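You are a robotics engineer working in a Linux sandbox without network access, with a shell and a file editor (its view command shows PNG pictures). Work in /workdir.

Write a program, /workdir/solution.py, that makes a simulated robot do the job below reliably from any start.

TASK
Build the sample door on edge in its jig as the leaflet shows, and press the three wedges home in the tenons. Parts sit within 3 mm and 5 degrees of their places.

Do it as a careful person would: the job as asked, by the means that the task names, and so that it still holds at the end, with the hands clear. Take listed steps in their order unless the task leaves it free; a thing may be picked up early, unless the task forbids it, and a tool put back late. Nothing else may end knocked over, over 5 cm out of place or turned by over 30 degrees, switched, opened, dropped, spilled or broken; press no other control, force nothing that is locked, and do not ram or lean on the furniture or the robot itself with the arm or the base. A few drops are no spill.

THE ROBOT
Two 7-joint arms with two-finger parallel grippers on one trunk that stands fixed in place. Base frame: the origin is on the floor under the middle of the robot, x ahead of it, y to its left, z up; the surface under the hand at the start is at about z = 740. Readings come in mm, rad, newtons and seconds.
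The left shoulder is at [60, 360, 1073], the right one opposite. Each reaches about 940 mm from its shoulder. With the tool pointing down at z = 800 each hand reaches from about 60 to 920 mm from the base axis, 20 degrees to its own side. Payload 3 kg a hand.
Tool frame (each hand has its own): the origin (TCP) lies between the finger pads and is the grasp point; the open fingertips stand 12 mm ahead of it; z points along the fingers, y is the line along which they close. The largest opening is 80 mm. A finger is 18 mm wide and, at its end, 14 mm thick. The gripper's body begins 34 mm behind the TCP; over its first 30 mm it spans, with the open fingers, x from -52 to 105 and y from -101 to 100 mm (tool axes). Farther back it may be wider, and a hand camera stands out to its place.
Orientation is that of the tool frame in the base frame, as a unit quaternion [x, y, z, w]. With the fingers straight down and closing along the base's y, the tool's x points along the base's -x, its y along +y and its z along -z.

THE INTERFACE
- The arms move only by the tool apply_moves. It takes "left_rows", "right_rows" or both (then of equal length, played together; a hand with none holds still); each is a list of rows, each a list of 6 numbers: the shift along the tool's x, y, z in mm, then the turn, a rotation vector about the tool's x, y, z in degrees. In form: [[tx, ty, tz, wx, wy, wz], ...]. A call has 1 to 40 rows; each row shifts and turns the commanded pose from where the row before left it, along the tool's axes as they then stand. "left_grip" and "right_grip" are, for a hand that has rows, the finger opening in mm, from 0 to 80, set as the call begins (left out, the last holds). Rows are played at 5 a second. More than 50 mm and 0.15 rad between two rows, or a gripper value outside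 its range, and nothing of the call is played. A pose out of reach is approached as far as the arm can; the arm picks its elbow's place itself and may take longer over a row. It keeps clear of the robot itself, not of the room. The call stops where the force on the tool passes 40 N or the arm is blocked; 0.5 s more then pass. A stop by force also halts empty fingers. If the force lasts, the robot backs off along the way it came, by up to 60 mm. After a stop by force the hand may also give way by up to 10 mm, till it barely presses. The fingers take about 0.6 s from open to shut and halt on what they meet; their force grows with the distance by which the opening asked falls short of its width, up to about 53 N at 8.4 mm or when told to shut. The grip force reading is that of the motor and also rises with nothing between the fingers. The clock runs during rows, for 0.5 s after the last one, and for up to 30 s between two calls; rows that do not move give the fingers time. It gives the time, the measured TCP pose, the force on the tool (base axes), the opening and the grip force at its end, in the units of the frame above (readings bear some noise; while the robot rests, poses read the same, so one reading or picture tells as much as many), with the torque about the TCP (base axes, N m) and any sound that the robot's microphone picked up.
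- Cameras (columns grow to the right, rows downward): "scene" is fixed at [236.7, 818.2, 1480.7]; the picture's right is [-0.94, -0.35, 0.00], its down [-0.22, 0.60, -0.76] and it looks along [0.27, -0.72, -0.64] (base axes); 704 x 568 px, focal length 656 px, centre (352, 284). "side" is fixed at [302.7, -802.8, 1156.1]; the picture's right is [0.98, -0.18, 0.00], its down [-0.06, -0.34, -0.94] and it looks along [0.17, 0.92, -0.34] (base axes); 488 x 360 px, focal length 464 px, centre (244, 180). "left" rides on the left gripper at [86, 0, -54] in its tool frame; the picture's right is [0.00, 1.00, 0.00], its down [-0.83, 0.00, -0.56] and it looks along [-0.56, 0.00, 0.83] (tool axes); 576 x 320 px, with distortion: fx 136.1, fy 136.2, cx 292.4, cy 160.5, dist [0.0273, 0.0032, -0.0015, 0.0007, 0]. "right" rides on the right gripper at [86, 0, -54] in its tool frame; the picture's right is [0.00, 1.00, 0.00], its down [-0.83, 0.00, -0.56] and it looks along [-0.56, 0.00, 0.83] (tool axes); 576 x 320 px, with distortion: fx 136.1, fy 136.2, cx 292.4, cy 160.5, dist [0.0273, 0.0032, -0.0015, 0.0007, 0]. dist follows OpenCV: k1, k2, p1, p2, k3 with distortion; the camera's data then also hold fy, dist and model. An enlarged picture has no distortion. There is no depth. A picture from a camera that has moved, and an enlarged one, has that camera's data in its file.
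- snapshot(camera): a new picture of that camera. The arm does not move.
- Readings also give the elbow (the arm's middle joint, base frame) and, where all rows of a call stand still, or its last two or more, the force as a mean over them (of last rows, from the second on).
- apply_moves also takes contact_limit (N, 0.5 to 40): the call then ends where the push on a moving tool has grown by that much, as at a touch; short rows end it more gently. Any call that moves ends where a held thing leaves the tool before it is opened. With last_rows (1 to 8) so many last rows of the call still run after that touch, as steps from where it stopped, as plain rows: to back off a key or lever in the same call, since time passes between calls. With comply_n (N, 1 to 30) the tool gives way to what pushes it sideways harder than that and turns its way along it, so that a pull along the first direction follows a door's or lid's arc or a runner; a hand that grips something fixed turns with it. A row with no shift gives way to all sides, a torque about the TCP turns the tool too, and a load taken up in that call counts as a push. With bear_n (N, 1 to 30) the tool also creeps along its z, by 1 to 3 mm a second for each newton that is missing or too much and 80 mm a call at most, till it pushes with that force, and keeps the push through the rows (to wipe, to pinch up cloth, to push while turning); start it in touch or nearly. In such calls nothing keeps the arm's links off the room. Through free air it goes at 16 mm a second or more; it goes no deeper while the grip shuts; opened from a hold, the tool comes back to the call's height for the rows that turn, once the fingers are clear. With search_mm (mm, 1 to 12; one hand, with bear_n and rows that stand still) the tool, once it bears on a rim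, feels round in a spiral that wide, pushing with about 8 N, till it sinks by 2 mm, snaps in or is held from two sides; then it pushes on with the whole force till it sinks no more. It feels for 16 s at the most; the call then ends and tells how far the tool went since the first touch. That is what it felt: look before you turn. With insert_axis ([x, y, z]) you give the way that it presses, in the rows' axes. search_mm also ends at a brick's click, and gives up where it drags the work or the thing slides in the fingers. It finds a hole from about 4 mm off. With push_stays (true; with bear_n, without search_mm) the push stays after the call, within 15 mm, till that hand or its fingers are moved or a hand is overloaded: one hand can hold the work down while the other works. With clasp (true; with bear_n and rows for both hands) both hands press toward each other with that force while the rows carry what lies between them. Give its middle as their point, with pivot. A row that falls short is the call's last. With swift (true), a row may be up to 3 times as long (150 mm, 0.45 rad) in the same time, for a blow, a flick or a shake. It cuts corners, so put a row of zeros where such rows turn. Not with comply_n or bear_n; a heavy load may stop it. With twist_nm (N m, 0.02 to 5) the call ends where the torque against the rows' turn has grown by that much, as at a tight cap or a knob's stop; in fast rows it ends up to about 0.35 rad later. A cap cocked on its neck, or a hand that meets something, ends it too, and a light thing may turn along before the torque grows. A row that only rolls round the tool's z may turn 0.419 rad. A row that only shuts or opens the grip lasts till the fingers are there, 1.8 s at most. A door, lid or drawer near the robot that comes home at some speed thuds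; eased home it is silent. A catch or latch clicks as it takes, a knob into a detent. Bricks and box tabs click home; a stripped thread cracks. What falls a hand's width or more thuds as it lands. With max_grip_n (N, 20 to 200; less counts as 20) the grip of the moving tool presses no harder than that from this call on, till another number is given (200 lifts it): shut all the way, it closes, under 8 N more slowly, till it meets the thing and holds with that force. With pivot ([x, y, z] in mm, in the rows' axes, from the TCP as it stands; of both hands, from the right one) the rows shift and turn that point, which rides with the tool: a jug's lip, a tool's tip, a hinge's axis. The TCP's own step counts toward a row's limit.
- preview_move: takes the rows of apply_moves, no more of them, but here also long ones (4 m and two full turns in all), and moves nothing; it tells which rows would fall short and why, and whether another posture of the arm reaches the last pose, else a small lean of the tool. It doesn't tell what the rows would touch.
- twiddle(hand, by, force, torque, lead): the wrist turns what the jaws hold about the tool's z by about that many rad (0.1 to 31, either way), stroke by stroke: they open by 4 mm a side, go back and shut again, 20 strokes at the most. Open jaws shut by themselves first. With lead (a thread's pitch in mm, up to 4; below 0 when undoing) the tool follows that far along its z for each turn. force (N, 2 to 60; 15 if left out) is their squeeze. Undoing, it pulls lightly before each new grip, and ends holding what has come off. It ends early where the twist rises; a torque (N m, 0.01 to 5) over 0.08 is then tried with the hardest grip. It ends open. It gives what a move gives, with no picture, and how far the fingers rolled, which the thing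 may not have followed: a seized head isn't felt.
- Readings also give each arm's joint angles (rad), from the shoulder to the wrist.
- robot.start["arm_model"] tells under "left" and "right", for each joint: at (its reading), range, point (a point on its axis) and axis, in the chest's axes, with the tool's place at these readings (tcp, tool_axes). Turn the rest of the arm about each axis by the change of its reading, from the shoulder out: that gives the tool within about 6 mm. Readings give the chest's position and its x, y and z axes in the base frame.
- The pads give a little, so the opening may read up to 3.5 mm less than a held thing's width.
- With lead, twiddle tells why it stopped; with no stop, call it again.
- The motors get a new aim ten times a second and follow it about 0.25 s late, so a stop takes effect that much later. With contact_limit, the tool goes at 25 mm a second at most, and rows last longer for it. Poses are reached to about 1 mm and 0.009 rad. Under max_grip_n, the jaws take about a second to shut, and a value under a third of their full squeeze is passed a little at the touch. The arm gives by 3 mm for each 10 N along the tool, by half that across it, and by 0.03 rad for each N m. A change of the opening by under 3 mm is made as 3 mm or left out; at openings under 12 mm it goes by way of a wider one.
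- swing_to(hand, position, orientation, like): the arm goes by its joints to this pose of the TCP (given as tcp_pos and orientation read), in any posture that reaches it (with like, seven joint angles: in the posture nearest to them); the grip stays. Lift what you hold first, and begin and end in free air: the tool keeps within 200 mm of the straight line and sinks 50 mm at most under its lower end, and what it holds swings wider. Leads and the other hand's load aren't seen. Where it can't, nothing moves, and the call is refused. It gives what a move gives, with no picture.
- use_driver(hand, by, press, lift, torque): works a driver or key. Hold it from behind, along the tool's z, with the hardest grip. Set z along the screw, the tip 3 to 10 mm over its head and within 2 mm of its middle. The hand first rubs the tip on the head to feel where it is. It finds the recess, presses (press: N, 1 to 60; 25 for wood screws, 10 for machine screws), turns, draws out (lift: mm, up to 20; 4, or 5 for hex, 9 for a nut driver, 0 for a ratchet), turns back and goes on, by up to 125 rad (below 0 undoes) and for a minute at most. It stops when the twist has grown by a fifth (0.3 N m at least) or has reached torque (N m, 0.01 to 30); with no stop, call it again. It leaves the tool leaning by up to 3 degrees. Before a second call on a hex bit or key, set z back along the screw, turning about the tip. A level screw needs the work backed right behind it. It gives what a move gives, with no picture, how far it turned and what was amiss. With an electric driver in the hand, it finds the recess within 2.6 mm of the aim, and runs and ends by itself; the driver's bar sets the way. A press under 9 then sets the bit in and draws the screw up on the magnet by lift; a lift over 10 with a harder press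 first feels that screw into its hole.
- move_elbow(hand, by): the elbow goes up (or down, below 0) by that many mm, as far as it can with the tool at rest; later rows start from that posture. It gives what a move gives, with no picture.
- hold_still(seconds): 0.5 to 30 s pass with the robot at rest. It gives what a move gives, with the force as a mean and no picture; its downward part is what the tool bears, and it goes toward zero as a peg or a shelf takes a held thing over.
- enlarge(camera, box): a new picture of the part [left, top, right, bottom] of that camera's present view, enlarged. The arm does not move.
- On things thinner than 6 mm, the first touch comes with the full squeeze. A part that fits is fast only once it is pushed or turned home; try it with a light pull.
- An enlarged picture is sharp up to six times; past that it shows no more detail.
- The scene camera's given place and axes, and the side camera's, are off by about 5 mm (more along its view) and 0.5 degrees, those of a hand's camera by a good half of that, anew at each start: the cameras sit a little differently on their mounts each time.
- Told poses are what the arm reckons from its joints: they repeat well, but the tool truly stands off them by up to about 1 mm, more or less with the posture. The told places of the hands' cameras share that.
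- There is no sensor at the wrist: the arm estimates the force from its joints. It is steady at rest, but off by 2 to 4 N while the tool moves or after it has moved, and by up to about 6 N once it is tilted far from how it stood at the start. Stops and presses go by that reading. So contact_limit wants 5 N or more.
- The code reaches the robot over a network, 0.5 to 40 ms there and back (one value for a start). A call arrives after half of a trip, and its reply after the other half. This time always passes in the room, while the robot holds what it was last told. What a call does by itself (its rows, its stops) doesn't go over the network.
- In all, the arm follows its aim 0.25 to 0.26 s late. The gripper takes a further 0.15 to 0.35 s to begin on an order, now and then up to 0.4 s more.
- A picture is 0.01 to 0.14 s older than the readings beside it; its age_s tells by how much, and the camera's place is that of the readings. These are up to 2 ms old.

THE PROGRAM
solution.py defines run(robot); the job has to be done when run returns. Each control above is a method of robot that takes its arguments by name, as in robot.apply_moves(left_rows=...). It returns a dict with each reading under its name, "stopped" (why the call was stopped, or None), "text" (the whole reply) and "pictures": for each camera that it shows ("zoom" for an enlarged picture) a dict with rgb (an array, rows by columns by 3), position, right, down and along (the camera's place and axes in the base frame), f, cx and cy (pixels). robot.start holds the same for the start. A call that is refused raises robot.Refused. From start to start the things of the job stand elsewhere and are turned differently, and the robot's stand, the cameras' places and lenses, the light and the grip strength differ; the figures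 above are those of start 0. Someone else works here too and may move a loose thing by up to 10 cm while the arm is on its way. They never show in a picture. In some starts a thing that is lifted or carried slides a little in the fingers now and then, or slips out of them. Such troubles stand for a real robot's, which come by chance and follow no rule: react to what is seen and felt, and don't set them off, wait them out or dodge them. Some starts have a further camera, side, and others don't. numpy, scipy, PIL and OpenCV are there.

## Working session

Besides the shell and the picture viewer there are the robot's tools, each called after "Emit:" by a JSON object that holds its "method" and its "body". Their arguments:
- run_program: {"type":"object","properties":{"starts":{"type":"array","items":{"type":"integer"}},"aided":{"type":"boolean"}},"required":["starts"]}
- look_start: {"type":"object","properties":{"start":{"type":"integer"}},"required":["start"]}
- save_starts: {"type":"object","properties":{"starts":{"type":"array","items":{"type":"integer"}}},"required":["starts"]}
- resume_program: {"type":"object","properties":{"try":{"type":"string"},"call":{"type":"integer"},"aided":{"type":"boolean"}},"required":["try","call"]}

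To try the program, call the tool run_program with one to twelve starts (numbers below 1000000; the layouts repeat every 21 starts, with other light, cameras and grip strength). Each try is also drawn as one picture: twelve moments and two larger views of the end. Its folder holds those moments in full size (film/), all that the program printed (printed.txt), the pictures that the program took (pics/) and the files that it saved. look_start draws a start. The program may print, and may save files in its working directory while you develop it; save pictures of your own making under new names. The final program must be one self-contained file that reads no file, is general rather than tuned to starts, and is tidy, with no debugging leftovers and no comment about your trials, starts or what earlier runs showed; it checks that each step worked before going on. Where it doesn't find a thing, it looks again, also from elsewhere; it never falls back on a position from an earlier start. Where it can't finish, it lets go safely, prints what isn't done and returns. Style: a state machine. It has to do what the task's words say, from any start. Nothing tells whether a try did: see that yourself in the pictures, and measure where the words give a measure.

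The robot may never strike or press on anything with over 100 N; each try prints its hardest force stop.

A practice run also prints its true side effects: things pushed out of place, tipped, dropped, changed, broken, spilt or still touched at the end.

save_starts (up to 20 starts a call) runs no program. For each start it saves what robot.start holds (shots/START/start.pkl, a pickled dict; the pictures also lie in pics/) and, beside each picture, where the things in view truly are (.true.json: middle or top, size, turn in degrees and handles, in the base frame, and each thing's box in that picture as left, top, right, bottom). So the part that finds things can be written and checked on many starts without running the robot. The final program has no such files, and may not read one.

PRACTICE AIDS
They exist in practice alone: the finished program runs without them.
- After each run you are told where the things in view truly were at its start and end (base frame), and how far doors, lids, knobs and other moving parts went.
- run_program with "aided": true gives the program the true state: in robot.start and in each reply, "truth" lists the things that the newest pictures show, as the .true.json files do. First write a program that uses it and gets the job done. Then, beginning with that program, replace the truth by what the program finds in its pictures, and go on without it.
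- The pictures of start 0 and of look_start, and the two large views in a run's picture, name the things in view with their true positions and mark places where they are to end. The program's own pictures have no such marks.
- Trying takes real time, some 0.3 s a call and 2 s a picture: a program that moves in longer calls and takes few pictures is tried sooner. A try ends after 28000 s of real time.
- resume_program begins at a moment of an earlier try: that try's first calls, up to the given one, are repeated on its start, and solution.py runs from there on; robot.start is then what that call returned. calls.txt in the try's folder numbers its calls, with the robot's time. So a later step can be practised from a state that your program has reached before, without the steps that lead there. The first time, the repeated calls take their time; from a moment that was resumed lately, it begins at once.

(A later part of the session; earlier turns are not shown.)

```bash
cd /workdir; cat src/00_head* src/10_* src/20_* src/30_*
```

```text
"""Build the sample door on edge in its jig and press the three wedges home.

The parts are known solids.  They are found by carving a voxel volume out of hand-camera
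pictures and are then placed exactly by fitting their edges.  A state machine follows the
leaflet: hinge stile, three rails, red, white and red boards, lock stile, wedges.

Units are mm and rad unless a name says degrees.  Poses are 4 x 4 matrices; a twist is a
shift followed by a rotation vector.
"""
import functools
import itertools

import cv2
import numpy as np
from scipy import ndimage
from scipy.spatial import ConvexHull
from scipy.spatial.transform import Rotation


# ---------------------------------------------------------------- poses and solids

X, Y, Z = np.eye(3)


def first(pair):
    return pair[0]


def unit(v):
    v = np.asarray(v, float)
    return v / np.maximum(np.linalg.norm(v, axis=-1, keepdims=True), 1e-12)


def frame(axes=None, place=(0, 0, 0)):
    pose = np.eye(4)
    if axes is not None:
        pose[:3, :3] = axes
    pose[:3, 3] = place
    return pose


def shift(x=0.0, y=0.0, z=0.0):
    return frame(None, (x, y, z))


def rotation(vector):
    return cv2.Rodrigues(np.array(vector, float))[0]


def rotation_vector(axes):
    return Rotation.from_matrix(axes).as_rotvec()


def turn(axis, degrees):
    return frame(rotation(np.asarray(axis) * np.radians(degrees)))


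def inverse(pose):
    return np.linalg.inv(pose)


def moved(pose, points):
    return np.asarray(points, float) @ pose[:3, :3].T + pose[:3, 3]


def offset(poses, vectors):
    """The pose, or stack of poses, shifted by these vectors."""
    poses = np.array(poses, float)
    poses[..., :3, 3] += vectors
    return poses


def raised(poses, height):
    return offset(poses, np.multiply.outer(height, Z))


def from_twist(twist):
    return frame(rotation(twist[3:]), twist[:3])


def to_twist(pose):
    return np.r_[pose[:3, 3], rotation_vector(pose[:3, :3])]


def adjoint(pose):
    """Maps a small twist in the pose's own axes to one about the base's origin."""
    out = np.zeros((6, 6))
    out[:3, :3] = out[3:, 3:] = pose[:3, :3]
    out[:3, 3:] = np.cross(pose[:3, 3], pose[:3, :3].T).T
    return out


def apart(a, b):
    """Distance in mm and angle in degrees between two poses."""
    cosine = (np.trace(a[:3, :3].T @ b[:3, :3]) - 1) / 2
    return np.linalg.norm(a[:3, 3] - b[:3, 3]), np.degrees(np.arccos(np.clip(cosine, -1, 1)))


def between(a, b, step, degrees, count=1):
    """Poses along the straight way from a (left out) to b, at least count of them."""
    distance, angle = apart(a, b)
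    count = int(max(count, np.ceil(distance / step), np.ceil(angle / degrees)))
    spin = rotation_vector(a[:3, :3].T @ b[:3, :3])
    return [frame(a[:3, :3] @ rotation(spin * t), a[:3, 3] + (b[:3, 3] - a[:3, 3]) * t)
            for t in np.arange(1, count + 1) / count]


def block(x0, x1, y0, y1, z0, z1):
    return np.array(list(itertools.product((x0, x1), (y0, y1), (z0, z1))), float)


def loft(*levels):
    """Corners of stacked rectangles, each given as z, x0, x1, half its depth in y."""
    return np.array([(x, y, z) for z, x0, x1, half in levels
                     for x in (x0, x1) for y in (-half, half)], float)


def mirrored(pieces, axis):
    flip = np.where(np.arange(3) == axis, -1, 1)
    return list(pieces) + [piece * flip for piece in pieces]


def as_box(corners, pose=None):
    """A box as one row: middle, half sizes, axes."""
    pose = np.eye(4) if pose is None else pose
    low, high = corners.min(0), corners.max(0)
    return np.r_[moved(pose, (low + high) / 2), (high - low) / 2, pose[:3, :3].ravel()]


def moved_boxes(pose, boxes):
    """The boxes as seen from outside the pose; for a stack of poses, a stack of such sets."""
    axes, place = pose[..., None, :3, :3], pose[..., None, :3, 3]
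    middles = (axes @ boxes[..., :3, None])[..., 0] + place
    turned = (axes @ boxes[..., 6:].reshape(*boxes.shape[:-1], 3, 3)).reshape(*middles.shape[:-1], 9)
    return np.concatenate([middles, np.broadcast_to(boxes[..., 3:6], middles.shape), turned], -1)


def grown(boxes, margin):
    return boxes + np.r_[np.zeros(3), np.full(3, margin), np.zeros(9)]


def rod_box(a, b, radius):
    """A box round the line from a to b; for rows of points, rows of boxes."""
    along = unit(b - a)
    side = unit(np.cross(along, np.where(np.abs(along[..., 2:]) < 0.9, Z, X)))
    halves = np.linalg.norm(b - a, axis=-1, keepdims=True) / 2 * Z + (radius, radius, 0)
    axes = np.stack([side, np.cross(along, side), along], -1).reshape(*along.shape[:-1], 9)
    return np.concatenate([(a + b) / 2, halves, axes], -1)


def box_gaps(ours, theirs, far=60.0):
    """Lower bounds of the gaps between two sets of boxes, up to far; below 0 they overlap."""
    gaps = np.full((len(ours), len(theirs)), far)
    axes_a, axes_b = ours[:, 6:].reshape(-1, 3, 3), theirs[:, 6:].reshape(-1, 3, 3)
    reach_a = np.einsum("nij,nj->ni", np.abs(axes_a), ours[:, 3:6])
    reach_b = np.einsum("nij,nj->ni", np.abs(axes_b), theirs[:, 3:6])
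    near = True
    for k in range(3):
        near = near & (np.abs(theirs[:, k] - ours[:, k, None]) < reach_a[:, k, None] + (reach_b[:, k] + far))
    i, j = np.nonzero(near)
    if len(i):
        back = axes_a[i].transpose(0, 2, 1)
        rel, t = back @ axes_b[j], (back @ (theirs[j, :3] - ours[i, :3])[..., None])[..., 0]
        mag, a, b = np.abs(rel), ours[i, 3:6], theirs[j, 3:6]
        face_a = np.abs(t) - a - (mag @ b[..., None])[..., 0]
        face_b = np.abs((t[:, None] @ rel)[:, 0]) - b - (a[:, None] @ mag)[:, 0]
        u, v = [1, 2, 0], [2, 0, 1]
        edge = (np.abs(t[:, v, None] * rel[:, u] - t[:, u, None] * rel[:, v])
                - a[:, u, None] * mag[:, v] - a[:, v, None] * mag[:, u]
                - b[:, None, u] * mag[:, :, v] - b[:, None, v] * mag[:, :, u])
        length = np.sqrt(np.maximum(1 - rel ** 2, 1e-9))
        edge = np.where(length > 0.05, edge / length, -1e9).reshape(-1, 9)
        gaps[i, j] = np.minimum(far, functools.reduce(np.maximum, [*face_a.T, *face_b.T, *edge.T]))
    return gaps


def least_gaps(sets, obstacles, far=60.0):
    """For each set in a stack of sets of boxes, its least gap to the obstacles."""
    parts = np.array_split(sets, 1 + sets[..., 0].size // 3000)
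    gaps = [box_gaps(part.reshape(-1, 15), obstacles, far).min(1, initial=far) for part in parts]
    return np.concatenate(gaps).reshape(sets.shape[:2]).min(1, initial=far)


def rays_into_boxes(origin, rays, boxes):
    """How far each ray goes until it enters one of the boxes."""
    if not len(boxes):
        return np.full(len(rays), np.inf)
    axes = boxes[:, 6:].reshape(-1, 3, 3)
    start = np.einsum("ki,kij->jk", origin - boxes[:, :3], axes)
    enter, leave = -np.inf, np.inf
    for j in range(3):
        rate = axes[:, :, j] @ rays.T
        rate = 1 / np.where(np.abs(rate) < 1e-9, 1e-9, rate)
        middle, spread = -start[j, :, None] * rate, boxes[:, 3 + j, None] * np.abs(rate)
        enter, leave = np.maximum(enter, middle - spread), np.minimum(leave, middle + spread)
    return np.where((enter < leave) & (enter > 0), enter, np.inf).min(0)


class Shape:
    """A solid made of convex pieces, with points along its edges and boxes round it."""

    def __init__(self, pieces, colour, boxes=None, lines=(), spacing=5.0):
        self.pieces, self.colour, self.point_weight = pieces, colour, min(spacing / 5, 1)
        corners = np.vstack(pieces)
        self.low, self.high = corners.min(0), corners.max(0)
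        self.length_axis = np.eye(3)[(self.high - self.low).argmax()]
        self.corners = block(*np.column_stack([self.low, self.high]).ravel())
        self.boxes = np.array([as_box(corners)] if boxes is None else boxes)
        faces, segments = zip(*map(self.faces_and_edges, pieces))
        most = max(map(len, faces))
        self.planes = np.array([np.vstack([f] + [f[:1]] * (most - len(f))) for f in faces])
        points, tangents = self.along_edges(sum(segments, []), spacing)
        keep = self.on_crease(points, tangents)
        self.points, self.tangents = points[keep], tangents[keep]
        if len(lines):
            points, tangents = self.along_edges(np.asarray(lines, float), spacing)
            self.points = np.vstack([self.points, points])
            self.tangents = np.vstack([self.tangents, tangents])
        half_turns = [np.eye(4)] + [turn(axis, 180) for axis in (Z, X, Y)]
        self.symmetries = [pose for pose in half_turns if np.abs(self.outside(moved(pose, self.points))).max() < 0.1]
        self.flips = []
        for pose in half_turns:
            if not any(np.allclose(pose, flip @ same) for flip in self.flips for same in self.symmetries):
                self.flips.append(pose)

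    def outline(self):
        """The same solid without its colour, which is hard to tell in the shade of a hand."""
        return Shape(self.pieces, None, self.boxes, spacing=max(2, (self.high - self.low).max() / 60))

    @staticmethod
    def faces_and_edges(corners):
        hull = ConvexHull(corners)
        edges = [corners[sorted(set(hull.simplices[i]) & set(hull.simplices[j]))]
                 for i, near in enumerate(hull.neighbors) for j in near
                 if i < j and hull.equations[i, :3] @ hull.equations[j, :3] < 0.999]
        return np.unique(hull.equations.round(6), axis=0), edges

    @staticmethod
    def along_edges(segments, spacing):
        points, tangents = [], []
        for a, b in segments:
            length = np.linalg.norm(b - a)
            if length > 2.5:
                count = int(max(length / spacing, min(length / 2, 8), 1))
                points.append(a + np.outer((np.arange(count) + 0.5) / count, b - a))
                tangents.append(np.tile((b - a) / length, (count, 1)))
        points, tangents = np.vstack(points), np.vstack(tangents)
        once = np.sort(np.unique(points.round(1), axis=0, return_index=True)[1])
        return points[once], tangents[once]

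    def on_crease(self, points, tangents):
        """True where the solid does not simply lie on one side of the point, or all round it."""
        u = unit(np.cross(tangents, (0.31, 0.57, 0.76)))
        v = np.cross(tangents, u)
        count = sum(self.outside(points + 0.2 * (np.cos(a) * u + np.sin(a) * v)) < 0
                    for a in np.arange(24) * np.pi / 12)
        return (np.abs(count - 12) > 1) & (count < 23)

    def lattice(self, margin):
        """Points that fill the shape's boxes, grown by the margin."""
        return np.array([box[:3] + point for box in self.boxes for point in itertools.product(
            *(np.linspace(-half, half, 2 + int(half / 9)) for half in box[3:6] + margin))])

    def outside(self, points):
        """Roughly how far the points lie outside the solid; below 0 they are inside."""
        return (self.planes[..., :3] @ points.T + self.planes[..., 3:]).max(1).min(0)

    def cast(self, origin, rays):
        """How far each ray goes until it enters the solid."""
        rate = (self.planes[..., :3] @ rays.T).astype(np.float32)
        height = (self.planes[..., :3] @ origin + self.planes[..., 3]).astype(np.float32)
        rate[rate == 0] = 1e-9
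        way = -height[..., None] / rate
        enter = np.where(rate < 0, way, 0).max(1)
        leave = np.where(rate > 0, way, np.inf).min(1)
        return np.where(enter < leave, enter, np.inf).min(0)


# ---------------------------------------------------------------- the kit, the bench and the hand
# A part's x runs along the door, its y through the door and its z upward, as it sits when built.

PITCH, SLOT, GROOVE = 132.0, 4.9, 6.0       # between rails; half width and depth of the grooves
JIG_FLOOR, STILE_HALF = 8.0, 18.0
RAIL_HALF, SHOULDER_LOW, SHOULDER_HIGH, FORK_DEPTH = 88.5, -69.5, 50.5, 18.0
BOARD_HALF, WEDGE_HALF = 21.7, 19.0


def family(name):
    return name.split()[-1]


def jig_shape():
    walls = mirrored(mirrored([block(45, 180, 11.5, 40, JIG_FLOOR, 26)], 1)
                     + [block(160.7, 180, -11.5, 11.5, JIG_FLOOR, 26)], 0)
    pieces = [block(-180, 180, -40, 40, 0, JIG_FLOOR)] + walls
    return Shape(pieces, "grey", [as_box(piece) for piece in pieces], spacing=7)


def stand_shape(half_x, half_y, height, slots=()):
    rims = [[(x + a * 5, b * 11.6, height), (x + c * 5, d * 11.6, height)] for x in slots
            for a, b, c, d in ((-1, -1, 1, -1), (1, -1, 1, 1), (1, 1, -1, 1), (-1, 1, -1, -1))]
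    return Shape([block(-half_x, half_x, -half_y, half_y, 0, height)], "grey", lines=rims, spacing=7)


def stile_shape(through):
    """The hinge stile is grooved on top; the lock stile underneath, and its mortises go through."""
    low, high = (GROOVE - 18, 18) if through else (-18, 18 - GROOVE)
    core = [block(11.5, PITCH - 11.5, -SLOT, SLOT, low, high),
            block(PITCH + 11.5, 144.4, -SLOT, SLOT, low, high), block(144.4, 160, -SLOT, SLOT, -18, 18)]
    floor = [] if through else [block(-160, 160, -SLOT, SLOT, -18, -3)]
    cheeks = mirrored([block(-160, 160, SLOT, 11, -18, 18)], 1)
    return Shape(cheeks + mirrored(core, 0) + floor, "wood", spacing=7)


def rail_shape(both_grooves):
    """An end rail is grooved on its +x side, the lock rail on both sides."""
    root = RAIL_HALF - FORK_DEPTH
    pieces = mirrored([block(-18, 18, SLOT, 11, SHOULDER_LOW, SHOULDER_HIGH)], 1) + [
        block(-18 + GROOVE * both_grooves, 18 - GROOVE, -SLOT, SLOT, SHOULDER_LOW, SHOULDER_HIGH),
        loft((SHOULDER_LOW, -11, 11, 4.5), (-85.5, -11, 11, 4.5), (-RAIL_HALF, -9.2, 9.2, 4.5)),
        block(-11, 11, -4.5, 4.5, SHOULDER_HIGH, root)]
    pieces += mirrored([loft((root, 2.2, 11, 4.5), (84.6, 4.2, 11, 4.5), (RAIL_HALF, 4.75, 9, 4.5))], 0)
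    boxes = [as_box(block(-18, 18, -11, 11, SHOULDER_LOW, SHOULDER_HIGH)),
             as_box(block(-11, 11, -4.5, 4.5, -RAIL_HALF, RAIL_HALF))]
    return Shape(pieces, "wood", boxes)


def board_shape(colour):
    """A box with all its edges bevelled."""
    core = block(-51.2, 51.2, -2.3, 2.3, 2.2 - BOARD_HALF, BOARD_HALF - 2.2)
    return Shape([np.vstack([core + 2.2 * np.sign(core) * axis for axis in (X, Y, Z)])], colour)


def wedge_shape():
    return Shape([loft((-WEDGE_HALF, -2.2, 2.2, 3.6), (-17.7, -2.5, 2.5, 4.3), (17.4, -6.85, 6.85, 4.3),
                       (WEDGE_HALF, -6.25, 6.25, 3.8))], "brown", spacing=3)


def leaflet_shape():
    """The leaning sheet and its prop; the origin is the middle of its foot, x leads away from the reader."""
    run, rise, depth, half = 151.0, 265.0, 193.0, 210.0
    sheet = np.array([(x + dx, y, z) for x, z in ((0, 0), (run, rise)) for dx in (0, 1) for y in (-half, half)])
    lean = turn(Y, np.degrees(np.arctan2(run, rise)))
    boxes = [as_box(block(0, 12, -half, half, 0, np.hypot(run, rise)), lean),
             as_box(block(20, depth, -half, half, 0, 4)),
             as_box(block(run - 60, depth - 25, -half, half, 0, 110)),
             as_box(block(run - 20, run + 35, -half, half, 110, 220))]
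    return Shape([sheet], "white", boxes, spacing=10)


SHAPES = {"hinge stile": stile_shape(False), "lock stile": stile_shape(True),
          "end rail": rail_shape(False), "lock rail": rail_shape(True),
          "red board": board_shape("red"), "white board": board_shape("white"),
          "wedge": wedge_shape(),
          "jig": jig_shape(), "rail stand": stand_shape(130, 58, 24, (-35, 35, 105)),
          "wedge stand": stand_shape(75, 25, 16), "board rack": stand_shape(131, 68, 16),
          "leaflet": leaflet_shape()}

# The fixtures are screwed to the bench.  Its frame lies under the jig's middle, x across the jig.
BENCH_HEIGHT = 740.0
FIXTURES = {"jig": turn(Z, 90), "rail stand": shift(-45, 290), "wedge stand": shift(-40, 405),
            "board rack": shift(-45, -300)}
BENCH_TOP = block(-255, 345, -1500, 480, -40, 0)
SURROUNDINGS = np.array([as_box(BENCH_TOP), as_box(block(375, 500, -1500, 1500, -700, 1500)),
                         as_box(block(-255, 345, -1500, -530, 0, 35)),
                         as_box(block(110, 345, -1500, -640, 0, 280)),
                         as_box(block(-255, 500, 720, 1500, -700, 1500))])
WORK_AREA = block(-345, 375, -530, 560, 0, 0)
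RACK_SLOTS = [shift(44 * i - 110, 0, 5 + BOARD_HALF) @ turn(Z, 90) for i in range(6)]
WEDGE_SLOTS = [shift(48 * i - 48, 0, 4 + WEDGE_HALF) @ turn(Z, 90) for i in range(3)]

# The hand in its tool frame: body, flange, wrist, side box, camera and the camera's stalk.
HAND_BODY = np.array([as_box(block(-21, 21, -103, 103, -110, -34)), as_box(block(-33, 33, -33, 33, -110, -91)),
                      as_box(block(-46, 46, -103, 103, -155, -109)), as_box(block(-50, 50, -50, 50, -295, -155)),
                      as_box(block(-54, -27, -17, 17, -85, -45)),
                      as_box(block(-13.5, 13.5, -14, 14, -14, 13), shift(92.5, 0, -66) @ turn(Y, -34)),
                      rod_box(np.array([85.0, 0, -72]), np.array([25.0, 0, -99]), 7)])
FINGERS = np.array([as_box(piece) for piece in mirrored(
    [block(-9.3, 9.3, 0, 14.7, -6, 12), block(-10, 10, 7, 20, -16, -6), block(-11, 11, 10, 26.5, -34, -16)], 1)])


def hand_boxes(opening):
    """Boxes round the hand at that opening; for several openings, a stack of such sets."""
    boxes = np.tile(np.vstack([FINGERS, HAND_BODY]), (*np.shape(opening), 1, 1))
    boxes[..., :len(FINGERS), 1] += np.multiply.outer(opening, np.sign(FINGERS[:, 1]) / 2)
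    return boxes

# ---------------------------------------------------------------- pictures and edge fitting

# Middle and half range of each colour, as warmth log(r / b) and greenness log(g / sqrt(r b)).
COLOURS = {"green": (0.0, 0.25, 0.22, 0.12), "grey": (0.0, 0.0, 0.25, 0.09),
           "wood": (1.15, 0.13, 0.75, 0.17), "red": (0.85, -0.2, 0.45, 0.13),
           "brown": (0.65, -0.06, 0.38, 0.1), "white": (0.1, 0.01, 0.22, 0.08)}
BENCH_GREENNESS = 0.19
ARM_ERROR = np.array([0.7, 0.7, 0.7, 0.002, 0.002, 0.002])
MOUNT_ERROR = np.array([3.0, 3.0, 3.0, 0.006, 0.006, 0.006])
FREE = np.array([30.0, 30.0, 30.0, 0.3, 0.3, 0.3])
NEARLY = np.array([3.0, 3.0, 3.0, 0.03, 0.03, 0.03])
SEATED = np.array([1.0, 1.0, 2.0, 0.01, 0.015, 0.01])
FIRM = np.array([0.8, 0.6, 0.8, 0.01, 0.015, 0.01])     # how well a grip is known, in the tool's axes
SLID = np.array([4.0, 1.0, 4.0, 0.02, 0.1, 0.02])       # and how well once the part has slid


class Posed:
    """Anything with a pose that a fit may change."""

    def __init__(self, pose=None):
        self.pose = np.eye(4) if pose is None else pose


class Thing(Posed):
    def __init__(self, name, shape, pose=None):
        super().__init__(pose)
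        self.name, self.shape = name, shape
        self.loose = False                      # a part that is not yet in the door
        self.sure = family(name) != "rail"      # its kind is beyond doubt
        self.attempts = []                      # the arms that have tried to get it from where it lies

    def boxes(self, pose=None):
        return moved_boxes(self.pose if pose is None else pose, self.shape.boxes)

    def cast(self, origin, rays):
        """How far each ray goes until it enters the thing."""
        way = rays_into_boxes(origin, rays, self.boxes())
        near = np.isfinite(way)
        if near.any():
            way[near] = self.shape.cast(moved(inverse(self.pose), origin), rays[near] @ self.pose[:3, :3])
        return way


def tints(rgb):
    """Warmth, greenness and brightness of each pixel."""
    r, g, b = np.moveaxis(np.log(cv2.GaussianBlur(rgb.astype(np.float32), (0, 0), 0.8) + 2), -1, 0)
    return r - b, g - (r + b) / 2, np.exp(g)


class Camera(Posed):
    """A camera's lens and colour cast and, as its pose, the error of its mount."""

    def __init__(self, name, picture):
        super().__init__()
        self.name, self.cast, self.light = name, (0.0, 0.0), 90.0
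        self.size = np.array(picture["rgb"].shape[1::-1])
        self.lens = np.array([[picture["f"], 0, picture["cx"]],
                              [0, picture.get("fy", picture["f"]), picture["cy"]], [0, 0, 1]], float)
        self.distortion = np.array(picture.get("dist", np.zeros(5)), float)
        self.balance([picture["rgb"]])

    def balance(self, pictures):
        """Take the green bench as the measure of colour and brightness."""
        warmth, green, light = np.hstack([np.reshape(tints(rgb), (3, -1)) for rgb in pictures])
        bench = (green > 0.12) & (np.abs(warmth) < 0.35) & (light > 30)
        if bench.mean() > 0.02:
            self.cast = np.median(warmth[bench]), np.median(green[bench]) - BENCH_GREENNESS
            self.light = np.median(light[bench])

    def pixels(self, local):
        """Where points, given in the camera's frame, lie in its whole picture."""
        slopes = np.clip(local[:, :2] / np.maximum(local[:, 2:], 1), -3, 3)
        return cv2.projectPoints(np.column_stack([slopes, np.ones(len(local))]), np.zeros(3), np.zeros(3),
                                 self.lens, self.distortion)[0][:, 0]


class View:
    """An enlarged picture from the pose that the arm tells.

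    Its station is the arm's error, shared by pictures from one place; the blockers are boxes round the robot.
    """

    def __init__(self, picture, told, camera, station, blockers):
        self.told, self.camera, self.station, self.blockers = told, camera, station, blockers
        self.f, self.centre = picture["f"], np.array([picture["cx"], picture["cy"]]) - 0.5
        self.rgb = np.asarray(picture["rgb"])
        self.size = np.array(self.rgb.shape[1::-1])
        self.masks = {}

    @property
    def pose(self):
        return self.told @ self.station.pose @ self.camera.pose

    def project(self, points):
        local = moved(inverse(self.pose), points)
        depth = local[..., 2]
        return local[..., :2] / np.maximum(depth, 1)[..., None] * self.f + self.centre, depth

    def holds(self, pixels, depth, margin=0):
        return (depth > 25) & (pixels >= margin).all(-1) & (pixels < self.size - 1 - margin).all(-1)

    def rays(self, pixels):
        local = np.column_stack([(pixels - self.centre) / self.f, np.ones(len(pixels))])
        return unit(local) @ self.pose[:3, :3].T

    def mask(self, colour):
        """Per pixel: 2 where it has that colour, 0 where not, 1 where it is too dark to tell."""
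        if colour not in self.masks:
            warmth, green, light = tints(self.rgb)
            w, g, w_range, g_range = COLOURS[colour]
            has = ((np.abs(warmth - self.camera.cast[0] - w) < w_range)
                   & (np.abs(green - self.camera.cast[1] - g) < g_range))
            if colour == "white":
                has &= light > 1.25 * self.camera.light
            self.masks[colour] = np.where(has, 2, self.rgb.max(2) < 28).astype(np.uint8)
        return self.masks[colour]

    def coloured(self, colour, pixels):
        at = np.clip(np.rint(pixels), 0, self.size - 1).astype(int)
        return self.mask(colour)[at[..., 1], at[..., 0]] / 2

    def unhidden(self, points, others):
        """True where neither the robot nor one of the other things hides the point."""
        eye = self.pose[:3, 3]
        rays, way = unit(points - eye), np.linalg.norm(points - eye, axis=1)
        clear = rays_into_boxes(eye, rays, self.blockers) > way
        for other in others:
            clear &= other.cast(eye, rays) > way - 1.0
        return clear


class Track:
    """The picture's edges that lie within reach (mm) of a thing's visible edges."""

    PEAKS = 5

    def __init__(self, view, thing, others, reach):
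        self.view, self.thing = view, thing
        shape, eye = thing.shape, view.pose[:3, 3]
        points = moved(thing.pose, shape.points)
        pixels, depth = view.project(points)
        along = view.project(points + shape.tangents @ thing.pose[:3, :3].T)[0] - pixels
        scale = view.f / np.maximum(depth, 1)
        keep = np.flatnonzero(view.holds(pixels, depth, 4) & (np.linalg.norm(along, axis=1) > 0.25 * scale))
        if len(keep):
            way = np.linalg.norm(points[keep] - eye, axis=1)
            keep = keep[thing.cast(eye, unit(points[keep] - eye)) > way - 0.4]
        if len(keep):
            keep = keep[view.unhidden(points[keep], [other for other in others if other is not thing])]
        self.count = len(keep)
        if self.count:
            self.points, self.start, self.scale = shape.points[keep], pixels[keep], scale[keep]
            along = unit(along[keep])
            self.normal = along[:, ::-1] * (1, -1)
            self.offsets, self.strength = self.find_peaks(along, reach)
            if shape.colour:
                self.weigh_by_colour()

    def find_peaks(self, along, reach):
        half = int(np.clip(reach * np.median(self.scale), 3, 45)) + 2
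        steps = np.arange(-half, half + 1)
        line = self.start[:, None] + steps[:, None] * self.normal[:, None]
        profile = sum(cv2.remap(self.view.rgb, (line + k * along[:, None]).astype(np.float32), None,
                                cv2.INTER_LINEAR, borderMode=cv2.BORDER_REPLICATE).astype(np.float32)
                      for k in (-2, -1, 0, 1, 2)) / 5
        slope = np.linalg.norm(profile[:, 2:] - profile[:, :-2], axis=2)
        light = np.linalg.norm(profile[:, 2:] + profile[:, :-2], axis=2) / 2
        before, here, after = slope[:, :-2], slope[:, 1:-1], slope[:, 2:]
        contrast = np.where((here > before) & (here >= after), here / (light[:, 1:-1] + 40), 0)
        offsets = steps[2:-2] + 0.5 * (before - after) / np.minimum(before - 2 * here + after, -1e-6)
        best = np.argsort(-contrast, axis=1)[:, :self.PEAKS]
        contrast = np.take_along_axis(contrast, best, 1)
        offsets = np.clip(np.take_along_axis(offsets, best, 1), -half, half)
        return offsets, contrast ** 2 / (contrast ** 2 + 0.07 ** 2)

    def weigh_by_colour(self):
        """An edge counts for less where the thing's colour is missing on its side of it."""
        view, eye = self.view, self.view.pose[:3, 3]
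        found = self.start[:, None] + self.offsets[..., None] * self.normal[:, None]
        for side in (-2.5, 2.5):
            solid = np.isfinite(self.thing.cast(eye, view.rays(self.start + side * self.normal)))
            has = view.coloured(self.thing.shape.colour, found + side * self.normal[:, None])
            self.strength = self.strength * np.where(solid[:, None], 0.3 + 0.7 * has, 1)

    def misses(self):
        """Pixels from the thing's edges, as they now lie, to the edges that were found."""
        now = self.view.project(moved(self.thing.pose, self.points))[0]
        return self.offsets - ((now - self.start) * self.normal).sum(1)[:, None]

    def support(self):
        """From 0 to 1 for each edge point: how well the picture bears it out."""
        width = np.hypot(0.8, 0.4 * self.scale)[:, None]
        return (self.strength * np.exp(-0.5 * (self.misses() / width) ** 2)).max(1)

    def equations(self, blur):
        """Rates of the misses for a twist of the thing about the origin, the misses, their weights."""
        camera, points = self.view.pose, moved(self.thing.pose, self.points)
        local = moved(inverse(camera), points)
        rate = np.column_stack([self.normal, -(self.normal * local[:, :2]).sum(1) / local[:, 2]])
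        rate = rate * (self.view.f / local[:, 2:]) @ camera[:3, :3].T
        misses, width = self.misses(), np.hypot(0.7, blur * self.scale)
        votes = self.strength * np.exp(-0.5 * (misses / width[:, None]) ** 2)
        total = votes.sum(1)
        miss = (votes * misses).sum(1) / np.maximum(total, 1e-9)
        weight = total / (total + 0.15) / (6 * (0.5 + (max(blur, 0.3) * self.scale) ** 2))
        return np.hstack([rate, np.cross(points, rate)]), miss, weight * self.thing.shape.point_weight


def fit(views, things, priors, others=(), reaches=(5.0, 1.5)):
    """Move whatever has a prior, {posed: (pose, spread)}, until the things' edges match the views.

    Things, cameras and stations may have priors.  Returns the tracks and each one's covariance.
    """
    slots = {posed: slice(6 * i, 6 * i + 6) for i, posed in enumerate(priors)}
    hiding = list(things) + [other for other in others if other not in things]
    for reach in reaches:
        tracks = [Track(view, thing, hiding, reach) for view in views for thing in things]
        tracks = [track for track in tracks if track.count]
        for blur in np.geomspace(0.6 * reach, max(0.12 * reach, 0.2), 7):
            normal, right = np.zeros((6 * len(slots),) * 2), np.zeros(6 * len(slots))
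            for posed, (pose, spread) in priors.items():
                normal[slots[posed], slots[posed]] += np.diag(spread ** -2.0)
                right[slots[posed]] += to_twist(inverse(posed.pose) @ pose) / spread ** 2
            for track in tracks:
                view = track.view
                rates, miss, weight = track.equations(blur)
                square, pull = rates.T @ (rates * weight[:, None]), rates.T @ (miss * weight)
                parts = [(slots[posed], sign * adjoint(pose)) for posed, sign, pose in (
                    (track.thing, 1, track.thing.pose), (view.camera, -1, view.pose),
                    (view.station, -1, view.told @ view.station.pose)) if posed in slots]
                for rows, a in parts:
                    right[rows] += a.T @ pull
                    for columns, b in parts:
                        normal[rows, columns] += a.T @ square @ b
            step = np.linalg.solve(normal, right)
            for posed, slot in slots.items():
                posed.pose = posed.pose @ from_twist(step[slot])
    covariance = np.linalg.inv(normal)
    return tracks, {posed: covariance[slot, slot] for posed, slot in slots.items()}


def supports(tracks, thing):
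    return np.concatenate([track.support() for track in tracks if track.thing is thing] + [np.zeros(0)])


def station_priors(views):
    return {view.station: (np.eye(4), ARM_ERROR) for view in views}
```

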